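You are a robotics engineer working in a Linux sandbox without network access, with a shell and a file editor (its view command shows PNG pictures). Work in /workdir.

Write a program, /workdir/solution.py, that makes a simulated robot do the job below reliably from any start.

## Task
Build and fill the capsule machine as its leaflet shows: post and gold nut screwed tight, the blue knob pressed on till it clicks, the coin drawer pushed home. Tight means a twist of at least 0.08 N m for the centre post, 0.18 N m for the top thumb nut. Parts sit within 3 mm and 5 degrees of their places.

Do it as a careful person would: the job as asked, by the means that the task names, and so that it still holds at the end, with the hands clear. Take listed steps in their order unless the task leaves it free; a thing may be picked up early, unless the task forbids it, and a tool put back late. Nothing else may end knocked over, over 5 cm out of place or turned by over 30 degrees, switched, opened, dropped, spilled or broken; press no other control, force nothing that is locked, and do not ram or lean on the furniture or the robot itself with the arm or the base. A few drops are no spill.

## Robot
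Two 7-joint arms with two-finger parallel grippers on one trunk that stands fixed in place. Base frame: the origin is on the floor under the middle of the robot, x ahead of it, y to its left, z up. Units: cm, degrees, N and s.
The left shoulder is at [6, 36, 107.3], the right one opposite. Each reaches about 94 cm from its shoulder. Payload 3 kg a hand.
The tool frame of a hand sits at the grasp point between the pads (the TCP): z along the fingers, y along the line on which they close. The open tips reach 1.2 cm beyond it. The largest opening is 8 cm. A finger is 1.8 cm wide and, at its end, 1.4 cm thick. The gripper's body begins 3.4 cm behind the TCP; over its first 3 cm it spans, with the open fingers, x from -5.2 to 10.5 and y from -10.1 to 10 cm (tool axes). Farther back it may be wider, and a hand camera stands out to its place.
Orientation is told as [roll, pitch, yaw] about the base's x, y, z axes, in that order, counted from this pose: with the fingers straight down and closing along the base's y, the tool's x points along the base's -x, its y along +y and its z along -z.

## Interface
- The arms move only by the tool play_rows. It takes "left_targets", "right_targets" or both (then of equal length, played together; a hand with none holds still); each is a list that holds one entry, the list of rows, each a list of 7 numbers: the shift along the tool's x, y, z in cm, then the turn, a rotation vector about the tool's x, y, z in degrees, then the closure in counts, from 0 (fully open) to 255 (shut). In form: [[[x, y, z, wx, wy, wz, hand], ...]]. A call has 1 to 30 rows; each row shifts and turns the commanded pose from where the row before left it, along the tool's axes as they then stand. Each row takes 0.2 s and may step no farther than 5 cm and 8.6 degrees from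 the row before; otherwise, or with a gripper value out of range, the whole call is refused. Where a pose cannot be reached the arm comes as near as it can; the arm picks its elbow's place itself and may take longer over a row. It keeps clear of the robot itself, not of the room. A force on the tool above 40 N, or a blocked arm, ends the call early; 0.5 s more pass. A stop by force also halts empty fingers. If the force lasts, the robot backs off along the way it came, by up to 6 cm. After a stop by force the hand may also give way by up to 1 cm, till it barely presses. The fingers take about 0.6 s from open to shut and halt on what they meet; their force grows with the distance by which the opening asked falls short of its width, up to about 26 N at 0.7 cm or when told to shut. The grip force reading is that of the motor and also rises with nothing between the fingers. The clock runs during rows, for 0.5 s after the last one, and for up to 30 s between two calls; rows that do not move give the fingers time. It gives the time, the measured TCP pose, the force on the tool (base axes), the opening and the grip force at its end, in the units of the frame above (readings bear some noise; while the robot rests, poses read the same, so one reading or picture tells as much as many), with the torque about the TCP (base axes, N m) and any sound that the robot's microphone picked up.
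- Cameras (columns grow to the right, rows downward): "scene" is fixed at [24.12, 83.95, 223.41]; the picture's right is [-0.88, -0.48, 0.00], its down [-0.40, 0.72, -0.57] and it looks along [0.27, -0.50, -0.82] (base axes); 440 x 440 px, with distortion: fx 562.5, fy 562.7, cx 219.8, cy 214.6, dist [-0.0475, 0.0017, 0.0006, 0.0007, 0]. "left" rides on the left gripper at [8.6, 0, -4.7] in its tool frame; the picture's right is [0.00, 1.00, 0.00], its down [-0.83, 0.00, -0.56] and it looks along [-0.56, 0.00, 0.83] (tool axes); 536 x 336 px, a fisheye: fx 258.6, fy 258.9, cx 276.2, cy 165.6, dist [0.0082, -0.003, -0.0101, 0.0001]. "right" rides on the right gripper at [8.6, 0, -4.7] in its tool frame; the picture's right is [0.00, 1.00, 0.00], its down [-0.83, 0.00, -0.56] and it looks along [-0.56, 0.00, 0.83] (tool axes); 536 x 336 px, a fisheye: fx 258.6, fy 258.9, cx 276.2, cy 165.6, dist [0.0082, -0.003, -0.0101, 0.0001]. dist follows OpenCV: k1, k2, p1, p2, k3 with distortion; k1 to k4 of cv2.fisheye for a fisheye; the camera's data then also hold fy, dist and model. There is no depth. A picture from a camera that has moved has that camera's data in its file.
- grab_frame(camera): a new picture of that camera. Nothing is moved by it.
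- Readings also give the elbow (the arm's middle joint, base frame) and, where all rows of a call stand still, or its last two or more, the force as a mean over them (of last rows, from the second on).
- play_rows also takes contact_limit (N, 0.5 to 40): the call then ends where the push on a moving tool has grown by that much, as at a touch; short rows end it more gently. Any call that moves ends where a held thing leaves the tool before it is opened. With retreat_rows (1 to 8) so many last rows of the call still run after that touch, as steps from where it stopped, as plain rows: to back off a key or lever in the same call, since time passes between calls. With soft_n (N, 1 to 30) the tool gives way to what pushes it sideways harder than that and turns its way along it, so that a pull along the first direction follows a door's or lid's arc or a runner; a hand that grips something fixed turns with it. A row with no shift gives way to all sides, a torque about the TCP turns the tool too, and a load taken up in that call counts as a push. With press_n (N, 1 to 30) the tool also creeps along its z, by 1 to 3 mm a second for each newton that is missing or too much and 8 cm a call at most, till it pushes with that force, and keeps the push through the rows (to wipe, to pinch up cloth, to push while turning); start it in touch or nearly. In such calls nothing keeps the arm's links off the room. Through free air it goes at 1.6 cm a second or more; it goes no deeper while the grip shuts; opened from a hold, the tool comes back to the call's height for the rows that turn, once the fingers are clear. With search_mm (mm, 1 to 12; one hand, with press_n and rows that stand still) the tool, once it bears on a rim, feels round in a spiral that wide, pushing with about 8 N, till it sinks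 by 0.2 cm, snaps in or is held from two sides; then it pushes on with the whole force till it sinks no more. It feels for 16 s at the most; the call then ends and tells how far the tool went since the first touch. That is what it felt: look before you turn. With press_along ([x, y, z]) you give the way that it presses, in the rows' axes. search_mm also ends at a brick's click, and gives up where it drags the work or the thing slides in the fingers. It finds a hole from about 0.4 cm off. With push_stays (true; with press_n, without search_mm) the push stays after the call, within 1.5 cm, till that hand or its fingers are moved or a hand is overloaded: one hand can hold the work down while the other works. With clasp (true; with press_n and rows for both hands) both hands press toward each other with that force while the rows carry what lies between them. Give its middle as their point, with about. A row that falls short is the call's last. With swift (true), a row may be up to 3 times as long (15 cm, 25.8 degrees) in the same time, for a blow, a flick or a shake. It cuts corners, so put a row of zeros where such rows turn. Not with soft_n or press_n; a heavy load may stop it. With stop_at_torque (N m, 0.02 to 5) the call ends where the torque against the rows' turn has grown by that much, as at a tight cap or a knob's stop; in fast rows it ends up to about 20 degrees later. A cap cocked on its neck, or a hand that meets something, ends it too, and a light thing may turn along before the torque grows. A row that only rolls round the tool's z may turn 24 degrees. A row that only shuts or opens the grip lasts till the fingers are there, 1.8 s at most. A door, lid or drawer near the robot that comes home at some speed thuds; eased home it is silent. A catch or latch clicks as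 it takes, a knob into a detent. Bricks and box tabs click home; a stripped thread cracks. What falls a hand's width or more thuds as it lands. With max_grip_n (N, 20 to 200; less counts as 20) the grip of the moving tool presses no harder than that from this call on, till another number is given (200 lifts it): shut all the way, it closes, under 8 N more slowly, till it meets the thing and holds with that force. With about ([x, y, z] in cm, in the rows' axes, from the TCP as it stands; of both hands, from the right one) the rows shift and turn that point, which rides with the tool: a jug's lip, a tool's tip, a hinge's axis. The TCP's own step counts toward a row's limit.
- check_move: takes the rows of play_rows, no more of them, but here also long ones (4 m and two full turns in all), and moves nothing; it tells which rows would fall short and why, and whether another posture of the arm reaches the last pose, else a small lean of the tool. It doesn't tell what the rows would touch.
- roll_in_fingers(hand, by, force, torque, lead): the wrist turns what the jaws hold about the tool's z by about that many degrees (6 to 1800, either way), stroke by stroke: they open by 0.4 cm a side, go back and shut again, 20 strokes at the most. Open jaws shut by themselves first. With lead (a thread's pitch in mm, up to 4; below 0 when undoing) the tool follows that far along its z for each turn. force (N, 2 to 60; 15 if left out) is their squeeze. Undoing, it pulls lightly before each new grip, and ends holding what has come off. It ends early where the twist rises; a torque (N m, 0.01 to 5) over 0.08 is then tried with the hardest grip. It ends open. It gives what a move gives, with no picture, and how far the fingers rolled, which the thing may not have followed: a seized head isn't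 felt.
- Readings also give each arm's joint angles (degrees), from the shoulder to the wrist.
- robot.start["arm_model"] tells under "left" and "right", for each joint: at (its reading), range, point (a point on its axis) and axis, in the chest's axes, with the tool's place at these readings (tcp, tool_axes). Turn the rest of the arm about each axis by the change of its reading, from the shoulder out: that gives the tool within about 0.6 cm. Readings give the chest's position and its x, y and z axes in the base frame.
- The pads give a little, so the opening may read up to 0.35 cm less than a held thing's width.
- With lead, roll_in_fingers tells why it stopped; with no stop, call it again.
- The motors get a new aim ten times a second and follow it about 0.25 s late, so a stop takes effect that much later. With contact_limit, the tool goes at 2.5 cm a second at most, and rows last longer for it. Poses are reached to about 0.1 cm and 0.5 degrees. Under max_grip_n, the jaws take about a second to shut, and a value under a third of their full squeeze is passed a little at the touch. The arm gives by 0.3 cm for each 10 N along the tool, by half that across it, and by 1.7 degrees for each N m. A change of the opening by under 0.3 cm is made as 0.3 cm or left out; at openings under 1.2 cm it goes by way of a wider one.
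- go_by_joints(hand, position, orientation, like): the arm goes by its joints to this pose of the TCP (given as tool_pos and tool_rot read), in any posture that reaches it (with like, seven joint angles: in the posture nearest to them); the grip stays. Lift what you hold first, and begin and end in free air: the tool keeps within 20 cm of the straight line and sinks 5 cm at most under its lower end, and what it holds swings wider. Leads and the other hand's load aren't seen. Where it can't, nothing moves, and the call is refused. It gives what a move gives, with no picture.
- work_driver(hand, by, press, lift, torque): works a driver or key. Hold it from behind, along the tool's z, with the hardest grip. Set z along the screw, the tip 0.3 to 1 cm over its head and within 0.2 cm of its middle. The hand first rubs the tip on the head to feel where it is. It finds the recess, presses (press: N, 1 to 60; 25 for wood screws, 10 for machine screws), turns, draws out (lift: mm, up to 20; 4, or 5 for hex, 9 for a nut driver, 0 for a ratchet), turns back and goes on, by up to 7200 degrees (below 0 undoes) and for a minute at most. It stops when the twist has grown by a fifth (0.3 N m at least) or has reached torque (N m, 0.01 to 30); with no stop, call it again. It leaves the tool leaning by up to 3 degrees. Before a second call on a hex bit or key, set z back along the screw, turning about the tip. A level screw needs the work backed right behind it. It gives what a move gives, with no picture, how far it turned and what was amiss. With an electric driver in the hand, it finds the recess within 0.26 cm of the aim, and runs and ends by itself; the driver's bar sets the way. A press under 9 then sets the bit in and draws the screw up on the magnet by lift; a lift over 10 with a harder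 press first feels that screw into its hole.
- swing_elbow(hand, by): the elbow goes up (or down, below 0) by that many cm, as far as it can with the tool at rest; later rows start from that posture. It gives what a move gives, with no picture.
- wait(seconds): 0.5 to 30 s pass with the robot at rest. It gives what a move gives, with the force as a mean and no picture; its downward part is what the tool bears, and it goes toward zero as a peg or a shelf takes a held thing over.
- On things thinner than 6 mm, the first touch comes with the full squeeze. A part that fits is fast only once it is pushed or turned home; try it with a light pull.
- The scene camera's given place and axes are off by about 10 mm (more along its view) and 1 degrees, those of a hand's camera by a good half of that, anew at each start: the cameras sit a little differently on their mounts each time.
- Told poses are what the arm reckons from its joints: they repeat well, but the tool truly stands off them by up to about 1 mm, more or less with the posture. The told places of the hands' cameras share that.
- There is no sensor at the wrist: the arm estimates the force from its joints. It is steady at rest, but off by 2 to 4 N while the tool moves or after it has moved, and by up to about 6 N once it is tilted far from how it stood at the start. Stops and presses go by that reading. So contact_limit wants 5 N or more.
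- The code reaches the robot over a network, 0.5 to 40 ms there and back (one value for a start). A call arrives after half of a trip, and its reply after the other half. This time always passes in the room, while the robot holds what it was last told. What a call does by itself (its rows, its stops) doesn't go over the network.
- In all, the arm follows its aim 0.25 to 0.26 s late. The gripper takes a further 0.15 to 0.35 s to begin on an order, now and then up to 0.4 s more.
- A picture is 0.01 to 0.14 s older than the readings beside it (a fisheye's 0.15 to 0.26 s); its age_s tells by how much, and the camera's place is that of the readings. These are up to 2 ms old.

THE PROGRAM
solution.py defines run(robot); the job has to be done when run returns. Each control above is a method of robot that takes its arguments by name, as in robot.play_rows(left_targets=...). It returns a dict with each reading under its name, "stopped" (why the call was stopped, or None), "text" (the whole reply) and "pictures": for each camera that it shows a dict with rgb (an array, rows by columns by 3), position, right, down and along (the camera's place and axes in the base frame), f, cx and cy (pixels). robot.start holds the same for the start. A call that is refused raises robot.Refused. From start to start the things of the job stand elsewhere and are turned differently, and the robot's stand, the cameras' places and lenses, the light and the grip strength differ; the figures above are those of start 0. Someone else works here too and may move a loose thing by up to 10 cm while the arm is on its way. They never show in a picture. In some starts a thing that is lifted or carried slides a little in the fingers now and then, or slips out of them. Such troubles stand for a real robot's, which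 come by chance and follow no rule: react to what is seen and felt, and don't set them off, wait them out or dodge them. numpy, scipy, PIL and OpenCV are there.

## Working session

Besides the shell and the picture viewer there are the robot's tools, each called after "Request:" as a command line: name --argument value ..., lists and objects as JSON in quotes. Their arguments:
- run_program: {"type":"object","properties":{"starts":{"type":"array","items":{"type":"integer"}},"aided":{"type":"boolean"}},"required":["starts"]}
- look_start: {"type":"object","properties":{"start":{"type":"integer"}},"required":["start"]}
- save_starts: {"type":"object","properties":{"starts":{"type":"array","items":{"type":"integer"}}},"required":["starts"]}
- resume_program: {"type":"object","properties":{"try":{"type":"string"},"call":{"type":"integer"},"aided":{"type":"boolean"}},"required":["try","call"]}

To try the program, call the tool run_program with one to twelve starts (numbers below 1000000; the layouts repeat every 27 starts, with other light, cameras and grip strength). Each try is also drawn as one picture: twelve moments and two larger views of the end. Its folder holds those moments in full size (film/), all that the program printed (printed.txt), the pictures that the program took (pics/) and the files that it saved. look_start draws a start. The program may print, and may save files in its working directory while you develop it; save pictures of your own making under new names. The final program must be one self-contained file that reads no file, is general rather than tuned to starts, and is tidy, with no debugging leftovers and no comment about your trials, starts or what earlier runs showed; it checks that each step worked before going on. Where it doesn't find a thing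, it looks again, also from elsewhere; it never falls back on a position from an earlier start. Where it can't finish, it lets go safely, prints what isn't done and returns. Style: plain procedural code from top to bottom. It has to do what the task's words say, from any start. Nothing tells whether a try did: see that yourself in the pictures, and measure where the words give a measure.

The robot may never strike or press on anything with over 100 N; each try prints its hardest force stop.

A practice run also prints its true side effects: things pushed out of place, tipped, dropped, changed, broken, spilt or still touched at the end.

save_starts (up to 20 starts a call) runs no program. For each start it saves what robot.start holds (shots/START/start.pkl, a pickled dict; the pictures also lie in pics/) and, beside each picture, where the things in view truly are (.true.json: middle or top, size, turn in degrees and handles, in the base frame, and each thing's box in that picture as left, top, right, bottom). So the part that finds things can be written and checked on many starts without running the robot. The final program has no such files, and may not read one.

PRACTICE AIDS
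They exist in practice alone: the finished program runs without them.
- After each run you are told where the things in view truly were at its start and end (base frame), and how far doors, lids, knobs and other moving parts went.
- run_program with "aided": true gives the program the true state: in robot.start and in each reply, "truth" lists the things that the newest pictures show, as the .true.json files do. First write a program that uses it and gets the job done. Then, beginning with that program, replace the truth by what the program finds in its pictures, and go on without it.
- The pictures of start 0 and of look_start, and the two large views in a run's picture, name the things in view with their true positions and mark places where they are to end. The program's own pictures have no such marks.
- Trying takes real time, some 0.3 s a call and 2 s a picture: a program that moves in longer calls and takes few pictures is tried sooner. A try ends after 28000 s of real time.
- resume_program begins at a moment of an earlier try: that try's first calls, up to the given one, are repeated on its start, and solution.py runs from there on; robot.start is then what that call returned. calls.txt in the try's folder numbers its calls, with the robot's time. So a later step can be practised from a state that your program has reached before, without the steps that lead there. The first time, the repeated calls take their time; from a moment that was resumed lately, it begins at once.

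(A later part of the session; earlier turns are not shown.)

```bash
cd /workdir && wc -l src/*.py && cat dev/mk.sh && cat src/10_head.py src/20_shapes.py
```

```text
   57 src/10_head.py
  178 src/20_shapes.py
  184 src/30_vision.py
  254 src/40_find.py
  192 src/50_motion.py
  176 src/60_table.py
  345 src/70_handling.py
  282 src/80_steps.py
 1668 total
#!/bin/sh
cd /workdir; cat src/[0-9]*.py > solution.py
[ "$1" = final ] || cat dev/hooks.py $1 >> solution.py
python3 -c "import ast;ast.parse(open('/workdir/solution.py').read())" && wc -l solution.py
"""Builds and fills the capsule machine. Lengths are in cm, angles in degrees, times in s.

A thing is a dict with its kind, its place p and its axes R. Its own frame has the origin in the
middle of its underside and z up; the machine's x points from its front to its back.
"""
import cv2
import numpy as np
from scipy.spatial.transform import Rotation

X, Y, Z = np.eye(3)
ZERO = np.zeros(3)
DOWN = np.diag([-1.0, 1.0, -1.0])
TABLE = 74.0
PATIENCE = 2700
SHOULDER = {'left': np.array([6.0, 36.0, 107.3]), 'right': np.array([6.0, -36.0, 107.3])}
HOME = np.array([46.0, 0.0, -6.0])
LENS = np.array([8.6, 0.0, -4.7])
LENS_AXES = np.array([[0.0, 1.0, 0.0], [-0.8290, 0.0, -0.5592], [-0.5592, 0.0, 0.8290]]).T


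class Setback(Exception):
    """A step went wrong, and may be tried again."""


class Unfinished(Exception):
    """The job can't be taken any further."""


def turn(vector):
    return Rotation.from_rotvec(np.array(vector, float), degrees=True).as_matrix()


def turn_of(R):
    return Rotation.from_matrix(R).as_rotvec(degrees=True)


def unit(v):
    return v / (np.linalg.norm(v, axis=-1, keepdims=True) + 1e-12)


def heading(v):
    return np.degrees(np.arctan2(v[1], v[0]))


def wrap(angle, period=360):
    return (angle + period / 2) % period - period / 2


def lean(thing):
    return np.degrees(np.arccos(np.clip(thing['R'][2, 2], -1, 1)))


def hand_axes(yaw, tilt):
    """The tool's axes with the camera facing yaw and the fingers tilted that way by tilt."""
    return turn(yaw * Z) @ turn(-tilt * Y) @ DOWN


# ---------------------------------------------------------------- shapes of the parts and the hand

def box(x0, x1, y0, y1, z0, z1):
    """A solid is its middle, its half sizes and whether it is round about z."""
    low, high = np.array([x0, y0, z0], float), np.array([x1, y1, z1], float)
    return (low + high) / 2, (high - low) / 2, False


def disc(r, z0, z1, x=0, y=0):
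    return (*box(x - r, x + r, y - r, y + r, z0, z1)[:2], True)


def line(a, b, step=0.8):
    """An edge is a row of points, each followed by the edge's direction there."""
    a, b = np.array(a, float), np.array(b, float)
    n = max(2, round(np.linalg.norm(b - a) / step))
    share = 0.06 + 0.88 * (np.arange(n) + 0.5) / n
    return np.c_[a + share[:, None] * (b - a), np.tile(unit(b - a), (n, 1))]


def ring(r, z, x=0, y=0, count=None):
    a = np.linspace(0, 2 * np.pi, count or int(16 + 12 * r), endpoint=False)
    return np.c_[x + r * np.cos(a), y + r * np.sin(a), z + 0 * a, -np.sin(a), np.cos(a), 0 * a]


def path(*corners, step=0.8):
    return np.vstack([line(a, b, step) for a, b in zip(corners, corners[1:])])


def oblong(x0, x1, y0, y1, z, step=0.8):
    return path((x0, y0, z), (x1, y0, z), (x1, y1, z), (x0, y1, z), (x0, y0, z), step=step)


def skin(solid, step=0.4):
    """Points all over a solid's surface."""
    middle, half, is_round = solid
    axes = [np.linspace(-1, 1, int(2 * h / step) + 3) for h in half]
    q = np.stack(np.meshgrid(*axes), -1).reshape(-1, 3)
    q = q[np.abs(q).max(1) == 1]
    if is_round:
        q[:, :2] = unit(q[:, :2]) * np.abs(q[:, :2]).max(1, keepdims=True)
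    return middle + q * half


def shape(colour, period, solids, edges, flanks=(), clear=(), smooth=False):
    """period: the turn after which it looks the same, 0 if round; flanks: round solids with outlines of their own;
    smooth: but for its bore, its edges show only against the background."""
    return {'colour': colour, 'period': period, 'solids': solids, 'edges': np.vstack(edges), 'flanks': flanks,
            'skin': np.vstack([skin(s) for s in [*solids, *clear]]), 'clear': list(clear), 'smooth': smooth,
            'hulls': [skin(s, s[1][0] / 2 if s[2] else 99) for s in solids]}


POCKETS = [(2.4, 2.4), (2.4, -2.4), (-2.4, 2.4), (-2.4, -2.4)]
PIN = (-9.36, -3.3)
SHAPES = {
    'base': shape(
        'red', 360,
        [box(-6.67, 6.67, -6.66, 6.66, 0.07, 6.68), box(-11.56, -6.6, -6.18, 6.18, 0.07, 4.0),
         box(-12.95, -11.5, -5.42, -1.16, 0.07, 0.26), disc(0.59, 6.6, 8.48), disc(0.29, 8.4, 9.55),
         disc(0.35, 4, 4.92, *PIN)],
        [oblong(-6.67, 6.67, -6.66, 6.66, 6.68), ring(6.0, 6.73), ring(0.37, 4.92, *PIN),
         path((-6.67, -6.66, 0.07), (6.67, -6.66, 0.07), (6.67, 6.66, 0.07), (-6.67, 6.66, 0.07)),
         path((-6.7, -6.18, 4.0), (-11.56, -6.18, 4.0), (-11.56, 6.18, 4.0), (-6.7, 6.18, 4.0)),
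         path((-6.7, -6.18, 0.07), (-11.56, -6.18, 0.07), (-11.56, -6.18, 4.0)),
         path((-11.56, -1.1, 0.07), (-11.56, 6.18, 0.07), (-11.56, 6.18, 4.0)),
         line((-11.56, 6.18, 0.07), (-6.7, 6.18, 0.07)),
         path((-11.56, -5.42, 0.26), (-12.95, -5.42, 0.26), (-12.95, -1.16, 0.26), (-11.56, -1.16, 0.26)),
         path((-11.57, -5.4, 0.4), (-11.57, -5.4, 2.47), (-11.57, -1.17, 2.47), (-11.57, -1.17, 0.4)),
         path((-7.0, 1.33, 4.04), (-10.74, 1.33, 4.04), (-10.74, 5.28, 4.04), (-7.0, 5.28, 4.04)),
         path(*[(-6.69, y, z) for y, z in ((-5.5, 4.38), (-5.5, 6.39), (5.5, 6.39), (5.5, 4.38), (-5.5, 4.38))])],
        [disc(0.59, 6.8, 8.4), disc(0.29, 8.8, 9.5), disc(0.35, 4.1, 4.9, *PIN)]),
    'wheel': shape(
        'grey', 90, [disc(5.29, 0.1, 1.19), disc(1.14, 1.1, 2.51)],
        [ring(5.29, 0.1), ring(5.29, 1.19), ring(1.15, 2.51), ring(0.59, 2.51)] + [ring(1.5, 1.2, *p) for p in POCKETS],
        [disc(1.14, 1.2, 2.5)]),
    'capsule': shape(
        'yellow', 0, [disc(1.37, 0.1, 1.25)], [ring(1.35, 0.1), ring(1.39, 1.25)], [disc(1.38, 0.15, 1.25)],
        [disc(1.33, 1.2, 2.8), disc(1.0, 2.7, 3.5)]),
    'holder': shape(
        'wood', 90, [box(-2.17, 2.17, -2.17, 2.17, 0, 1.99)],
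        [oblong(-2.17, 2.17, -2.17, 2.17, z, 0.6) for z in (0, 1.99)]
        + [line((x, y, 0), (x, y, 2)) for x in (-2.17, 2.17) for y in (-2.17, 2.17)]),
    'post': shape(
        'grey', 0, [disc(0.8, 0, 4.1), disc(0.27, 4.0, 8.88)], [ring(0.79, 0), ring(0.25, 8.88)],
        [disc(0.8, 0.1, 3.9), disc(0.29, 4.4, 8.8)]),
    'tube': shape(None, 0, [], [ring(5.8, 7.2), ring(5.5, 7.2)], clear=[disc(5.8, 0, 7.2)]),
    'lid': shape(
        'red', 0, [disc(6.0, 0.8, 1.12), disc(5.4, 0, 0.9), disc(3.4, 1.1, 1.7), disc(1.28, 1.1, 3.92)],
        [ring(6.0, 0.8), ring(6.0, 1.12), ring(1.29, 3.92), ring(0.35, 3.93)], [disc(1.28, 2.2, 3.9)]),
    'nut': shape(
        'yellow', 0, [disc(1.45, 0.07, 1.56), disc(1.29, 0.07, 1.77)],
        [ring(1.45, 0.07), ring(1.45, 1.56), ring(1.29, 1.77), ring(0.32, 0.07)], [disc(1.47, 0.1, 1.5)], smooth=True),
    'knob': shape(
        'blue', 0, [disc(1.55, 0.09, 1.54), disc(1.35, 0.09, 1.8)],
        [ring(1.54, 0.09), ring(1.55, 1.54), ring(1.35, 1.8), ring(0.42, 0.09)], [disc(1.56, 0.25, 1.5)], smooth=True),
    'drawer': shape(
        'green', 360, [box(-1.18, 3.7, -2.03, 2.03, 0, 1.85), box(-3.63, -1.1, -0.55, 0.55, 0.08, 1.78)],
        [oblong(-1.18, 3.7, -2.03, 2.03, z, 0.5) for z in (0, 1.85)]
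        + [oblong(-0.87, 3.1, -1.7, 1.7, 1.88, 0.5),
           path((-1.2, -0.55, 1.8), (-3.63, -0.55, 1.77), (-3.63, 0.55, 1.77), (-1.2, 0.55, 1.8), step=0.3),
           path((-3.63, -0.55, 1.7), (-3.63, -0.55, 0.08), (-3.63, 0.55, 0.08), (-3.63, 0.55, 1.7), step=0.3)]),
}
PALM = [box(-2.1, 2.1, -10.2, 10.2, -5, -3.4), box(-2.9, 2.9, -10.2, 10.2, -11.5, -4.8),
        box(-5.3, -2.8, -1.7, 1.7, -8, -4.5), box(7.3, 11.1, -1.5, 1.5, -8, -3.4),
        box(2.8, 9, -1.2, 1.2, -10.5, -7), disc(5, -26, -11), box(-3, 3, -9.5, 0, -16, -11)]


def fingers(opening):
    a = opening / 2
    return [box(-x, x, *sorted((side * y0, side * y1)), z0, z1) for side in (-1, 1)
            for x, y0, y1, z0, z1 in ((0.9, a, a + 1.45, -0.6, 1.2), (1.0, a + 0.85, a + 2.0, -1.5, -0.5),
                                      (1.1, a + 1.4, a + 2.7, -3.5, -1.4))]


def new_thing(kind, p, R=np.eye(3)):
    """Its parts are the things that sit on it, given in its own frame."""
    return {'kind': kind, 'p': np.array(p, float), 'R': R, 'parts': [], 'fell': False}


def resting(kind, p, yaw=0, pitch=0):
    """A thing, tipped over by pitch about its own y, that rests with its middle over the point p."""
    R = turn(yaw * Z) @ turn(pitch * Y)
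    points = SHAPES[kind]['skin'] @ R.T
    return new_thing(kind, p - np.r_[points[:, :2].mean(0) * (pitch > 0), min(points[:, 2].min(), 0)], R)


def placed(thing, p, R):
    """A thing that is given in the frame (p, R), in the robot's frame."""
    return {**thing, 'p': p + R @ thing['p'], 'R': R @ thing['R']}


def relative(thing, p, R):
    return placed(thing, -R.T @ p, R.T)


def with_parts(things):
    return [*things, *(placed(part, t['p'], t['R']) for t in things for part in t['parts'])]


def surface(*things):
    return np.vstack([SHAPES[t['kind']]['skin'] @ t['R'].T + t['p'] for t in with_parts(things)] + [np.zeros((0, 3))])


def bulk(thing):
    return SHAPES[thing['kind']]['solids'] + SHAPES[thing['kind']]['clear']


def distance(points, p, R, solids):
    """How far the nearest of the points is from solids in the frame (p, R); below 0 if it is inside."""
    q = (points - p) @ R
    least = np.inf
    for middle, half, is_round in solids:
        d = np.abs(q - middle)
        if is_round:
            d = np.c_[np.hypot(d[:, 0], d[:, 1]), d[:, 2]] - half[1:]
        else:
            d = d - half
        least = min(least, (np.linalg.norm(np.maximum(d, 0), axis=1) + np.minimum(d.max(1), 0)).min(initial=np.inf))
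    return least


def hidden(points, eye, p, R, solids, grow):
    """Which of the points the solids, grown a little, hide from the eye."""
    q = (points - p) @ R
    ray = (eye - points) @ R + 1e-9
    result = np.zeros(len(q), bool)
    for middle, half, is_round in solids:
        o, half = q - middle, half + grow
        ends = np.stack([(-half - o) / ray, (half - o) / ray])
        enter, leave = ends.min(0).max(1), ends.max(0).min(1)
        if is_round:
            a, b = (ray[:, :2] ** 2).sum(1), (o[:, :2] * ray[:, :2]).sum(1)
            root = np.sqrt(np.maximum(b * b - a * ((o[:, :2] ** 2).sum(1) - half[0] ** 2), 0))
            enter, leave = np.maximum(enter, (-b - root) / a), np.minimum(leave, (-b + root) / a)
        result |= (enter < leave) & (leave > 0) & (enter < 1)
    return result
```

```bash
cd /workdir && cat src/30_vision.py src/40_find.py
```

```text
# ---------------------------------------------------------------- pictures

MOUNT = {'left': np.zeros(6), 'right': np.zeros(6)}
LEVEL = {'left': 0.0, 'right': 0.0}
BALANCE = {}
COLOURS = {'red': (-20, 15, 0.35, 1), 'wood': (18, 39, 0.14, 0.6), 'yellow': (35.5, 75, 0.33, 1),
           'green': (85, 155, 0.3, 1), 'table': (190, 230, 0.15, 0.42), 'blue': (208, 240, 0.5, 1),
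           'grey': (-60, 300, 0, 0.13)}


def make_view(hand, picture, reading):
    """A picture with its pose and colour masks. A camera's first one sets its white balance by the blue table."""
    rgb = picture['rgb'].astype(np.float32)
    smooth = cv2.GaussianBlur(rgb, (0, 0), 0.8)
    if hand not in BALANCE:
        lit = smooth[smooth.sum(2) > 120]
        order = np.argsort(lit[:, 2] / (lit[:, 0] + 1))
        BALANCE[hand] = np.float32([101, 119, 138]) / np.median(lit[order[len(lit) * 80 // 100:len(lit) * 95 // 100]], 0)
    hue, strength, light = cv2.split(cv2.cvtColor(smooth * BALANCE[hand], cv2.COLOR_RGB2HSV))
    hue = (hue + 60) % 360 - 60
    masks = {name: (hue >= h0) & (hue <= h1) & (strength >= s0) & (strength <= s1) & (light > 20)
             for name, (h0, h1, s0, s1) in COLOURS.items()}
    p, R = tool_pose(hand, reading)
    return {'hand': hand, 'rgb': rgb, 'masks': masks, 'strength': strength, 'dist': picture['dist'],
            'focal': np.array([picture['f'], picture['fy']]), 'middle': np.array([picture['cx'], picture['cy']]),
            'p': p, 'R': R, 'opening': reading[hand + '_width']}


def tool_pose(hand, reading):
    """The hand's place and axes, with heights levelled so that the table's top is at TABLE."""
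    R = Rotation.from_euler('xyz', reading[hand + '_tool_rot'], degrees=True).as_matrix()
    return reading[hand + '_tool_pos'] + LEVEL[hand] * Z, R @ DOWN


def camera(view):
    """The camera's place and axes, from the tool's pose and the measured error of the mount."""
    mount, axes = MOUNT[view['hand']], view['R'] @ LENS_AXES
    return view['p'] + view['R'] @ LENS + axes @ mount[:3], axes @ turn(mount[3:])


def lens_factor(view, angle):
    return 1 + sum(k * angle ** (2 * i + 2) for i, k in enumerate(view['dist']))


def project(view, points):
    eye, axes = camera(view)
    q = (points - eye) @ axes
    angle = np.minimum(np.arctan2(np.hypot(q[..., 0], q[..., 1]), q[..., 2]), 1.4)[..., None]
    return view['middle'] + view['focal'] * unit(q[..., :2]) * angle * lens_factor(view, angle)


def sight(view, pixel):
    """The direction in which a pixel looks."""
    off = (np.asarray(pixel) - view['middle']) / view['focal']
    angle = np.linalg.norm(off)
    for _ in range(5):
        angle = np.linalg.norm(off) / lens_factor(view, angle)
    return camera(view)[1] @ np.r_[unit(off) * np.sin(angle), np.cos(angle)]


def in_picture(view, pixels):
    size = np.array(view['rgb'].shape[1::-1])
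    return ((pixels > 3) & (pixels < size - 4)).all(-1) & (np.linalg.norm(pixels - view['middle'], axis=-1) < 258)


def sample(image, pixels):
    pixels = pixels.astype(np.float32)
    return cv2.remap(image, pixels[..., 0], pixels[..., 1], cv2.INTER_CUBIC, borderMode=cv2.BORDER_REPLICATE)


# ---------------------------------------------------------------- fitting shapes to edges

def outline(view, thing, others):
    """The points and directions of those edges of a thing that the view shows."""
    model, eye = SHAPES[thing['kind']], camera(view)[0]
    edges = [model['edges']]
    for middle, half, _ in model['flanks']:
        to_eye = (eye - thing['p']) @ thing['R'] - middle
        for side in (-1, 1):
            a = np.arctan2(to_eye[1], to_eye[0]) + side * np.arccos(min(1, half[0] / np.hypot(*to_eye[:2])))
            at = middle + half[0] * np.array([np.cos(a), np.sin(a), 0])
            edges.append(line(at - half * Z, at + half * Z, 0.35))
    edges = np.vstack(edges)
    points, along = edges[:, :3] @ thing['R'].T + thing['p'], edges[:, 3:] @ thing['R'].T
    seen = in_picture(view, project(view, points)) & ~hidden(points, eye, view['p'], view['R'], fingers(view['opening']), 0.15)
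    if model['smooth']:
        bore = np.hypot(edges[:, 0], edges[:, 1]) < 0.5
        seen &= bore | ~hidden(points, 2 * points - eye, thing['p'], thing['R'], model['solids'], -0.03)
    for other in with_parts([thing, *others]):
        seen &= ~hidden(points, eye, other['p'], other['R'], SHAPES[other['kind']]['solids'], -0.03)
    return points[seen], along[seen]


def match_edges(view, thing, others, reach):
    """For each point of the outline: the way across it, and how far off and how sure the picture's edge is."""
    points, along = outline(view, thing, others)
    if not len(points):
        return points, np.zeros((0, 2)), np.zeros(0), np.zeros(0)
    pixels = project(view, points)
    along = unit(project(view, points + 0.01 * along) - pixels)
    across = np.c_[-along[:, 1], along[:, 0]]
    steps = np.arange(-reach - 1.5, reach + 1.6, 0.5)
    strip = pixels[:, None] + steps[:, None] * across[:, None]
    profile = np.mean([sample(view['rgb'], strip + k * along[:, None]) for k in (-1.5, -0.5, 0.5, 1.5)], 0)
    slope = np.linalg.norm(profile[:, 3:] + profile[:, 2:-1] - profile[:, 1:-2] - profile[:, :-3], axis=2) / 2
    steps = (steps[4:-1] + steps[1:-4]) / 2
    before, here, after = slope[:, :-2], slope[:, 1:-1], slope[:, 2:]
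    merit = np.sqrt(here) * (here >= after) * (here > before) * np.exp(-(steps / reach) ** 2)
    best = np.arange(len(points)), merit.argmax(1)
    a, b, c = before[best], here[best], after[best]
    offset = steps[best[1]] + np.clip(0.25 * (a - c) / np.minimum(a - 2 * b + c, -1e-6), -0.5, 0.5)
    faint = 0.25 if thing['kind'] == 'tube' else 1
    return points, across, offset, np.clip((b / faint - 4) / 16, 0, 1) * (merit[best] > 0)


def slopes(view, points, across, motions, pivot):
    """How many pixels each motion (a shift, then a turn about the pivot) carries the edges across."""
    pixels = project(view, points)
    moved = [points + 1e-3 * (m[:3] + np.cross(np.radians(m[3:]), points - pivot)) for m in motions]
    return np.stack([((project(view, q) - pixels) * across).sum(1) * 1e3 for q in moved], 1)


def solve(J, offset, weight, reach, so_far):
    """Robust least squares for the amounts of the motions, each of which is likely to stay within 1."""
    step = np.zeros(J.shape[1])
    for _ in range(8):
        w = weight / (1 + ((J @ step - offset) / (0.25 * reach)) ** 2)
        step = np.linalg.solve((J.T * w) @ J + 0.5 * np.eye(len(step)), (J.T * w) @ offset - 0.5 * so_far)
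    return step


def shifted(thing, motion, pivot):
    R = turn(motion[3:])
    return {**thing, 'p': pivot + R @ (thing['p'] - pivot) + motion[:3], 'R': R @ thing['R']}


def shifts(size, *axes):
    return [np.r_[size * a, ZERO] for a in axes]


def turns(size, *axes):
    return [np.r_[ZERO, size * a] for a in axes]


ON_TABLE = shifts(2, X, Y) + turns(15, Z)


def fit(thing, views, others, motions=ON_TABLE, reaches=(6, 4, 2.5, 1.5, 1.5), pivot=None):
    """The thing, moved till its outline lies on the pictures' edges. 'support' is the share that does."""
    pivot = thing['p'] if pivot is None else pivot
    amounts, fitted = np.zeros(len(motions)), thing
    for reach in reaches:
        rows = []
        for view in views:
            points, across, offset, weight = match_edges(view, fitted, others, reach)
            slack = 0.6 + 5 / np.linalg.norm(points - camera(view)[0], axis=1)
            rows.append((slopes(view, points, across, motions, pivot), offset, weight, slack))
        J, offset, weight, slack = (np.concatenate(part) for part in zip(*rows))
        step = solve(J, offset, weight, reach, amounts)
        amounts += step
        fitted = shifted(thing, amounts @ motions, pivot)
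    agree = (np.abs(J @ step - offset) < slack) & (weight > 0.1)
    return {**fitted, 'support': agree.sum() / max(len(agree), 10), 'seen': len(agree)}


def calibrate(base, views, reaches=(14, 10, 7, 5, 3, 2, 1.5, 1.5)):
    """Finds the error of a camera's mount, and the base's place, from that camera's views of the base."""
    hand = views[0]['hand']
    motions = np.array(ON_TABLE + shifts(0.03, Z))
    spread = np.array([0.6, 0.6, 0.8, 0.8, 0.8, 0.8])
    for reach in reaches:
        rows = []
        for view in views:
            points, across, offset, weight = match_edges(view, base, [], reach)
            eye, axes = camera(view)
            of_mount = -slopes(view, points, across, shifts(1, *axes.T) + turns(1, *axes.T), eye) * spread
            rows.append((np.c_[slopes(view, points, across, motions, base['p']), of_mount], offset, weight))
        J, offset, weight = (np.concatenate(part) for part in zip(*rows))
        step = solve(J, offset, weight, reach, np.r_[ZERO, (base['p'][2] - TABLE) / 0.03, MOUNT[hand] / spread])
        base = shifted(base, step[:4] @ motions, base['p'])
        MOUNT[hand] = MOUNT[hand] + step[4:] * spread
    return {**base, 'support': np.mean((np.abs(J @ step - offset) < 0.8) & (weight > 0.1))}


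# ---------------------------------------------------------------- finding things

FREE_TOP = []
CLUTTER = [np.zeros((0, 3))]


def cover(view, p, R, hulls):
    """The pixels that convex clouds of points cover."""
    mask = np.zeros(view['rgb'].shape[:2], np.uint8)
    for hull in hulls:
        corners = cv2.convexHull(np.round(project(view, hull @ R.T + p) * 16).astype(np.int32))
        cv2.fillConvexPoly(mask, corners, 1, shift=4)
    return mask


def silhouette(view, thing):
    return cover(view, thing['p'], thing['R'], SHAPES[thing['kind']]['hulls'])


def grown(mask, pixels):
    return cv2.dilate(mask.astype(np.uint8), np.ones((2 * pixels + 1, 2 * pixels + 1), np.uint8))


def open_pixels(view, others):
    """The pixels that show neither the fingers nor any of the other things."""
    taken = grown(cover(view, view['p'], view['R'], [skin(s, 1.5) for s in fingers(view['opening'])]), 3)
    for other in with_parts(others):
        taken |= grown(silhouette(view, other), 1)
    rows, columns = np.indices(taken.shape)
    return (in_picture(view, np.dstack([columns, rows])) & (taken == 0)).astype(np.uint8)


def colour_counts(view, thing, free):
    """How many of its pixels have the thing's colour, and how many would if nothing around it had."""
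    for part in with_parts([thing])[1:]:
        free = free & ~cover(view, part['p'], part['R'], [SHAPES[part['kind']]['skin'][::3]])
    inside = silhouette(view, thing) & free
    coloured = view['masks'][SHAPES[thing['kind']]['colour']] & free
    area = cv2.countNonZero(inside)
    around = grown(inside, int(2 + 0.1 * area ** 0.5))
    return np.array([cv2.countNonZero(inside & coloured), cv2.countNonZero(inside | around & coloured)])


def colour_match(views, thing, frees):
    counts = sum(colour_counts(view, thing, free) for view, free in zip(views, frees))
    return counts[0] / (counts[1] + 20)


def colour_strength(views, thing, others):
    return np.median(np.concatenate([view['strength'][silhouette(view, thing) & open_pixels(view, others) > 0] for view in views]))


def middle_of(mask):
    m = cv2.moments(mask, True)
    return np.array([m['m10'], m['m01']]) / m['m00'] if m['m00'] else None


def on_level(view, pixel, z):
    eye, ray = camera(view)[0], sight(view, pixel)
    return eye + ray * (z - eye[2]) / min(ray[2], -0.05)


def lay_on_blob(view, thing, blob, free):
    """Slides a thing on its level till its silhouette's middle lies on the blob's."""
    z = surface(thing)[:, 2].mean()
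    for _ in range(4):
        inside = silhouette(view, thing) & free
        near = grown(inside, int(3 + 0.15 * cv2.countNonZero(inside) ** 0.5))
        here, there = middle_of(inside), middle_of(blob & near)
        if here is None or there is None:
            break
        thing = {**thing, 'p': thing['p'] + (on_level(view, there, z) - on_level(view, here, z)) * (X + Y)}
    return thing


def edge_match(view, thing, others):
    _, _, offset, weight = match_edges(view, thing, others, 4)
    return (weight * np.exp(-offset ** 2 / 6)).sum() / max(len(weight), 10)


def within_reach(p):
    """Whether a point lies over the table's free top, as far as that is known, and near enough to an arm."""
    on_top = not FREE_TOP or np.linalg.norm(FREE_TOP[0] - p[:2], axis=1).min() < 0.8
    return on_top and p[0] > 46 and min(np.linalg.norm((p - s)[:2]) for s in SHOULDER.values()) < 94


def blobs(mask):
    """The patches of a mask, each with its area and its middle."""
    count, labels, stats, middles = cv2.connectedComponentsWithStats(mask)
    areas = stats[:, cv2.CC_STAT_AREA]
    return [(np.uint8(labels == i), areas[i], middles[i]) for i in range(1, count) if areas[i] >= 40]


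def find_all(kind, views, others, parts=()):
    """Every place where the views show a thing of this kind standing on the table, the best match first."""
    if kind == 'tube':
        return find_tube(views, others)
    if kind == 'post':
        posts = [fit(new_thing(kind, t['p'] + 0.5 * Z), views, others) for t in others if t['kind'] == 'holder']
        return [post for post in posts if post['support'] > 0.35]
    model, found = SHAPES[kind], []
    frees = [open_pixels(view, others) for view in views]
    for view, free in zip(views, frees):
        for blob, area, pixel in blobs(view['masks'][model['colour']] & free):
            middle = on_level(view, pixel, TABLE + model['skin'][:, 2].mean()) * (X + Y) + TABLE * Z
            if not within_reach(middle) or any(np.linalg.norm(t['p'] - middle) < 1.5 for t in found):
                continue
            if not 0.35 < area / (cv2.countNonZero(silhouette(view, new_thing(kind, middle)) & free) + 1) < 2.2:
                continue
            guesses = [lay_on_blob(view, {**new_thing(kind, middle, turn(yaw * Z)), 'parts': list(parts)}, blob, free)
                       for yaw in range(0, max(model['period'], 1), 10)]
            guess = max(guesses, key=lambda t: colour_match([view], t, [free]) + edge_match(view, t, others))
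            thing = fit(guess, views, others, reaches=(8, 6, 4, 2.5, 1.5, 1.5))
            thing['match'] = colour_match(views, thing, frees)
            if thing['match'] > 0.55 and thing['support'] > {'holder': 0.62, 'base': 0.1}.get(kind, 0.35):
                found.append(thing)
    found.sort(key=lambda t: -t['match'] - t['support'])
    return [t for i, t in enumerate(found) if all(np.linalg.norm(t['p'] - u['p']) > 2 for u in found[:i])]


def footings(view, pixel, points):
    """The places, on the table or on other things, where a small thing would show at that pixel."""
    places = []
    for z in TABLE + np.arange(0, 15, 0.4):
        p = on_level(view, pixel, z + 1)
        top = points[np.linalg.norm(points[:, :2] - p[:2], axis=1) < 0.7, 2].max(initial=TABLE)
        if abs(top - z) < 0.21 and within_reach(p):
            places.append(np.r_[p[:2], top])
    return places


def fit_fallen(thing, views, others, reaches=(8, 6, 4, 2.5, 1.5, 1.5)):
    """On the bare table a thing lies flat on one of its sides; on or against other things it may lie anyhow."""
    points, period = surface(thing), SHAPES[thing['kind']]['period']
    askew = points[:, 2].min() > TABLE + 0.15 or abs(wrap(lean(thing), 90)) > 5
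    thing = fit(thing, views, others, ON_TABLE + (shifts(0.5, Z) + turns(6, X, Y)) * int(askew), reaches, points.mean(0))
    points = surface(thing)
    if askew and points[:, 2].min() < TABLE + 0.3 and lean(thing) < 10:
        flat = new_thing(thing['kind'], np.r_[thing['p'][:2], TABLE], turn(heading(thing['R'][:, 0]) * Z))
        return fit(flat, views, others, reaches=reaches)
    if not period:
        thing['R'] = turn(heading(thing['R'][:, 2]) * Z) @ turn(lean(thing) * Y)
    if period == 90:
        spins = [{**thing, 'R': thing['R'] @ turn(spin * Z)} for spin in range(0, 90, 10)]
        thing = max(spins, key=lambda t: sum(edge_match(view, t, others) for view in views))
        thing = fit(thing, views, others, shifts(0.3, X, Y, Z) + turns(4, X, Y, Z), reaches[2:], points.mean(0))
    return thing


def likeness(views, thing, frees):
    """How well the colours match. A capsule's clear dome is told by the ring in it, and the underside of the
    nut or the knob by its dark bore."""
    match, up = colour_match(views, thing, frees), thing['R'][:, 2]
    if thing['kind'] == 'capsule':
        pixels = [project(view, thing['p'] + np.linspace(1.6, 2.6, 8)[:, None] * up)[None] for view in views]
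        match -= 0.4 * np.mean([sample(view['masks']['table'] & free, at) for view, free, at in zip(views, frees, pixels)])
    if SHAPES[thing['kind']]['smooth'] and up[2] < -0.5:
        face = np.array([ring(r, 0, count=12)[:, :3] for r in (0.15, 0.8)]) @ thing['R'].T + thing['p']
        bore, rim = np.mean([np.median(sample(view['rgb'], project(view, face)).sum(2), 1) for view in views], 0)
        match += 0.75 - np.clip(bore / (rim + 1), 0.5, 1)
    return match


def landings(kind, p, points):
    """The ways in which a thing may have come to rest over a point: on any side, or leaning on what is near."""
    model, yaws = SHAPES[kind], range(0, 360, 15)
    pitches = (0,) if kind in ('wheel', 'lid') else (0, 90, 180)
    ways = [(p, yaw, pitch) for pitch in pitches for yaw in yaws if model['period'] == 360 or pitch == 90 or not yaw]
    if np.linalg.norm(points[:, :2] - p[:2], axis=1).min() < np.abs(model['skin']).max():
        ways += [(np.r_[p[:2], z], yaw, pitch) for z in {TABLE, p[2]} for yaw in yaws[::2]
                 for pitch in ((75, 105) if kind == 'post' else (15, 35))]
    return [resting(kind, *way) for way in ways]


def find_fallen(kind, views, others):
    """Like find_all, for a thing that may have come down on any side, and on top of other things."""
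    model, points, tried, found = SHAPES[kind], surface(*others), [], []
    alike_in_colour = [{**t, 'parts': []} for t in with_parts(others) if SHAPES[t['kind']]['colour'] == model['colour']]
    on_top, beside = ([open_pixels(view, hiding) for view in views] for hiding in (alike_in_colour, others))
    for i, view in enumerate(views):
        for blob, area, pixel in blobs(view['masks'][model['colour']] & on_top[i]):
            for p in footings(view, pixel, points):
                frees = beside if p[2] == TABLE else on_top
                expected = cv2.countNonZero(silhouette(view, resting(kind, p, 0, 45)) & on_top[i])
                if not 0.3 < area / (expected + 1) < 3 or any(np.linalg.norm(p - q) < 1 for q in tried):
                    continue
                tried.append(p)
                guesses = [lay_on_blob(view, guess, blob & frees[i], frees[i]) for guess in landings(kind, p, points)]
                guesses.sort(key=lambda t: -likeness(views, t, frees) - edge_match(view, t, others))
                fits = [fit_fallen(guess, views, others) for guess in guesses[:6]]
                found += [{**t, 'match': likeness(views, t, frees)} for t in fits]
    found = [t for t in found if t['match'] > 0.35 and t['support'] > 0.45 and surface(t)[:, 2].min() > TABLE - 0.4]
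    return sorted(found, key=lambda t: -t['match'] - t['support'] + 0.08 * (abs(wrap(lean(t), 90)) > 1))[:1]


def from_above(view, image, z, cell):
    """An image redrawn on a level grid over the working area, and that grid's points."""
    x, y = np.meshgrid(np.arange(40, 112, cell), np.arange(-55, 65, cell), indexing='ij')
    points = np.dstack([x, y, np.full_like(x, z)])
    pixels = project(view, points)
    return sample(image.astype(np.float32), pixels) * in_picture(view, pixels), points


def rim_contrast(view, tube, others):
    """For points along the tube's rim, by how much they are brighter than the table inside and outside of it."""
    plain = 1 - grown(view['masks']['table'] & open_pixels(view, others) == 0, 2)
    radii = 5.1, 5.25, 5.55, 5.65, 5.75, 6.05, 6.2
    pixels = project(view, np.array([tube['p'] + ring(1, 7.2, count=180)[:, :3] * [r, r, 1] for r in radii]))
    light = sample(view['rgb'].mean(2), pixels)[:, sample(plain, pixels).all(0)]
    return light[2:5].mean(0)[:, None] - np.c_[light[:2].mean(0), light[5:].mean(0)]


def find_tube(views, others):
    """The clear tube shows only as the thin bright ring of its rim."""
    cell, z = 0.15, TABLE + 7.2
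    radii = np.hypot(*np.mgrid[-42:43, -42:43]) * cell
    rim = np.float32(np.abs(radii - 5.65) < 0.15)
    total, count = 0, 0
    for view in views:
        light, points = from_above(view, view['rgb'].mean(2), z, cell)
        plain = (view['masks']['table'] | view['masks']['grey']) & open_pixels(view, others)
        usable = 1 - grown(from_above(view, plain, z, cell)[0] < 0.5, 4)
        ridge = np.clip(cv2.GaussianBlur(light, (0, 0), 0.8) - cv2.GaussianBlur(light, (0, 0), 2.5), -1.5, 1.5)
        total = total + cv2.filter2D(ridge * usable, -1, rim / rim.sum())
        count = count + cv2.filter2D(np.float32(usable), -1, rim / rim.sum())
    merit = total / np.sqrt(count + 0.3)
    for _ in range(6):
        best = points[np.unravel_index(merit.argmax(), merit.shape)]
        merit[np.linalg.norm(points - best, axis=2) < 1.5] = -np.inf
        tube = fit(new_thing('tube', best - 7.2 * Z), views, others, reaches=(2.5, 2, 1.5))
        contrast = np.concatenate([rim_contrast(view, tube, others) for view in views])
        if len(contrast) > 70 and np.median(contrast.min(1)) > 1.5 and within_reach(tube['p']):
            return [tube]
    return []


def map_table(views, things, height=12.5):
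    """Notes the table's free top, and walls in whatever else stands on it: its height is unknown, so it counts as tall."""
    bare, other = 0, 0
    for view in views:
        free = open_pixels(view, things)
        seen, points = from_above(view, view['masks']['table'] & free, TABLE, 0.5)
        bare = bare + (seen > 0.5)
        other = other + (from_above(view, ~view['masks']['table'] & free, TABLE, 0.5)[0] > 0.5)
    top = cv2.morphologyEx(np.uint8(bare > other), cv2.MORPH_OPEN, np.ones((7, 7), np.uint8))
    cv2.fillConvexPoly(top, cv2.convexHull(cv2.findNonZero(top)), 1)
    clutter = np.uint8((other > 1) & (bare <= 0.1 * other)) & cv2.erode(top, np.ones((5, 5), np.uint8))
    clutter = cv2.morphologyEx(clutter, cv2.MORPH_OPEN, np.ones((5, 5), np.uint8))
    walls = points[clutter > cv2.erode(clutter, np.ones((3, 3), np.uint8))]
    roof = points[::2, ::2][clutter[::2, ::2] > 0] + height * Z
    CLUTTER.append(np.vstack([roof] + [walls + h * Z for h in np.linspace(0.5, height, 13)]))
    FREE_TOP.append(points[cv2.erode(top & ~clutter, np.ones((7, 7), np.uint8)) > 0, :2])
```

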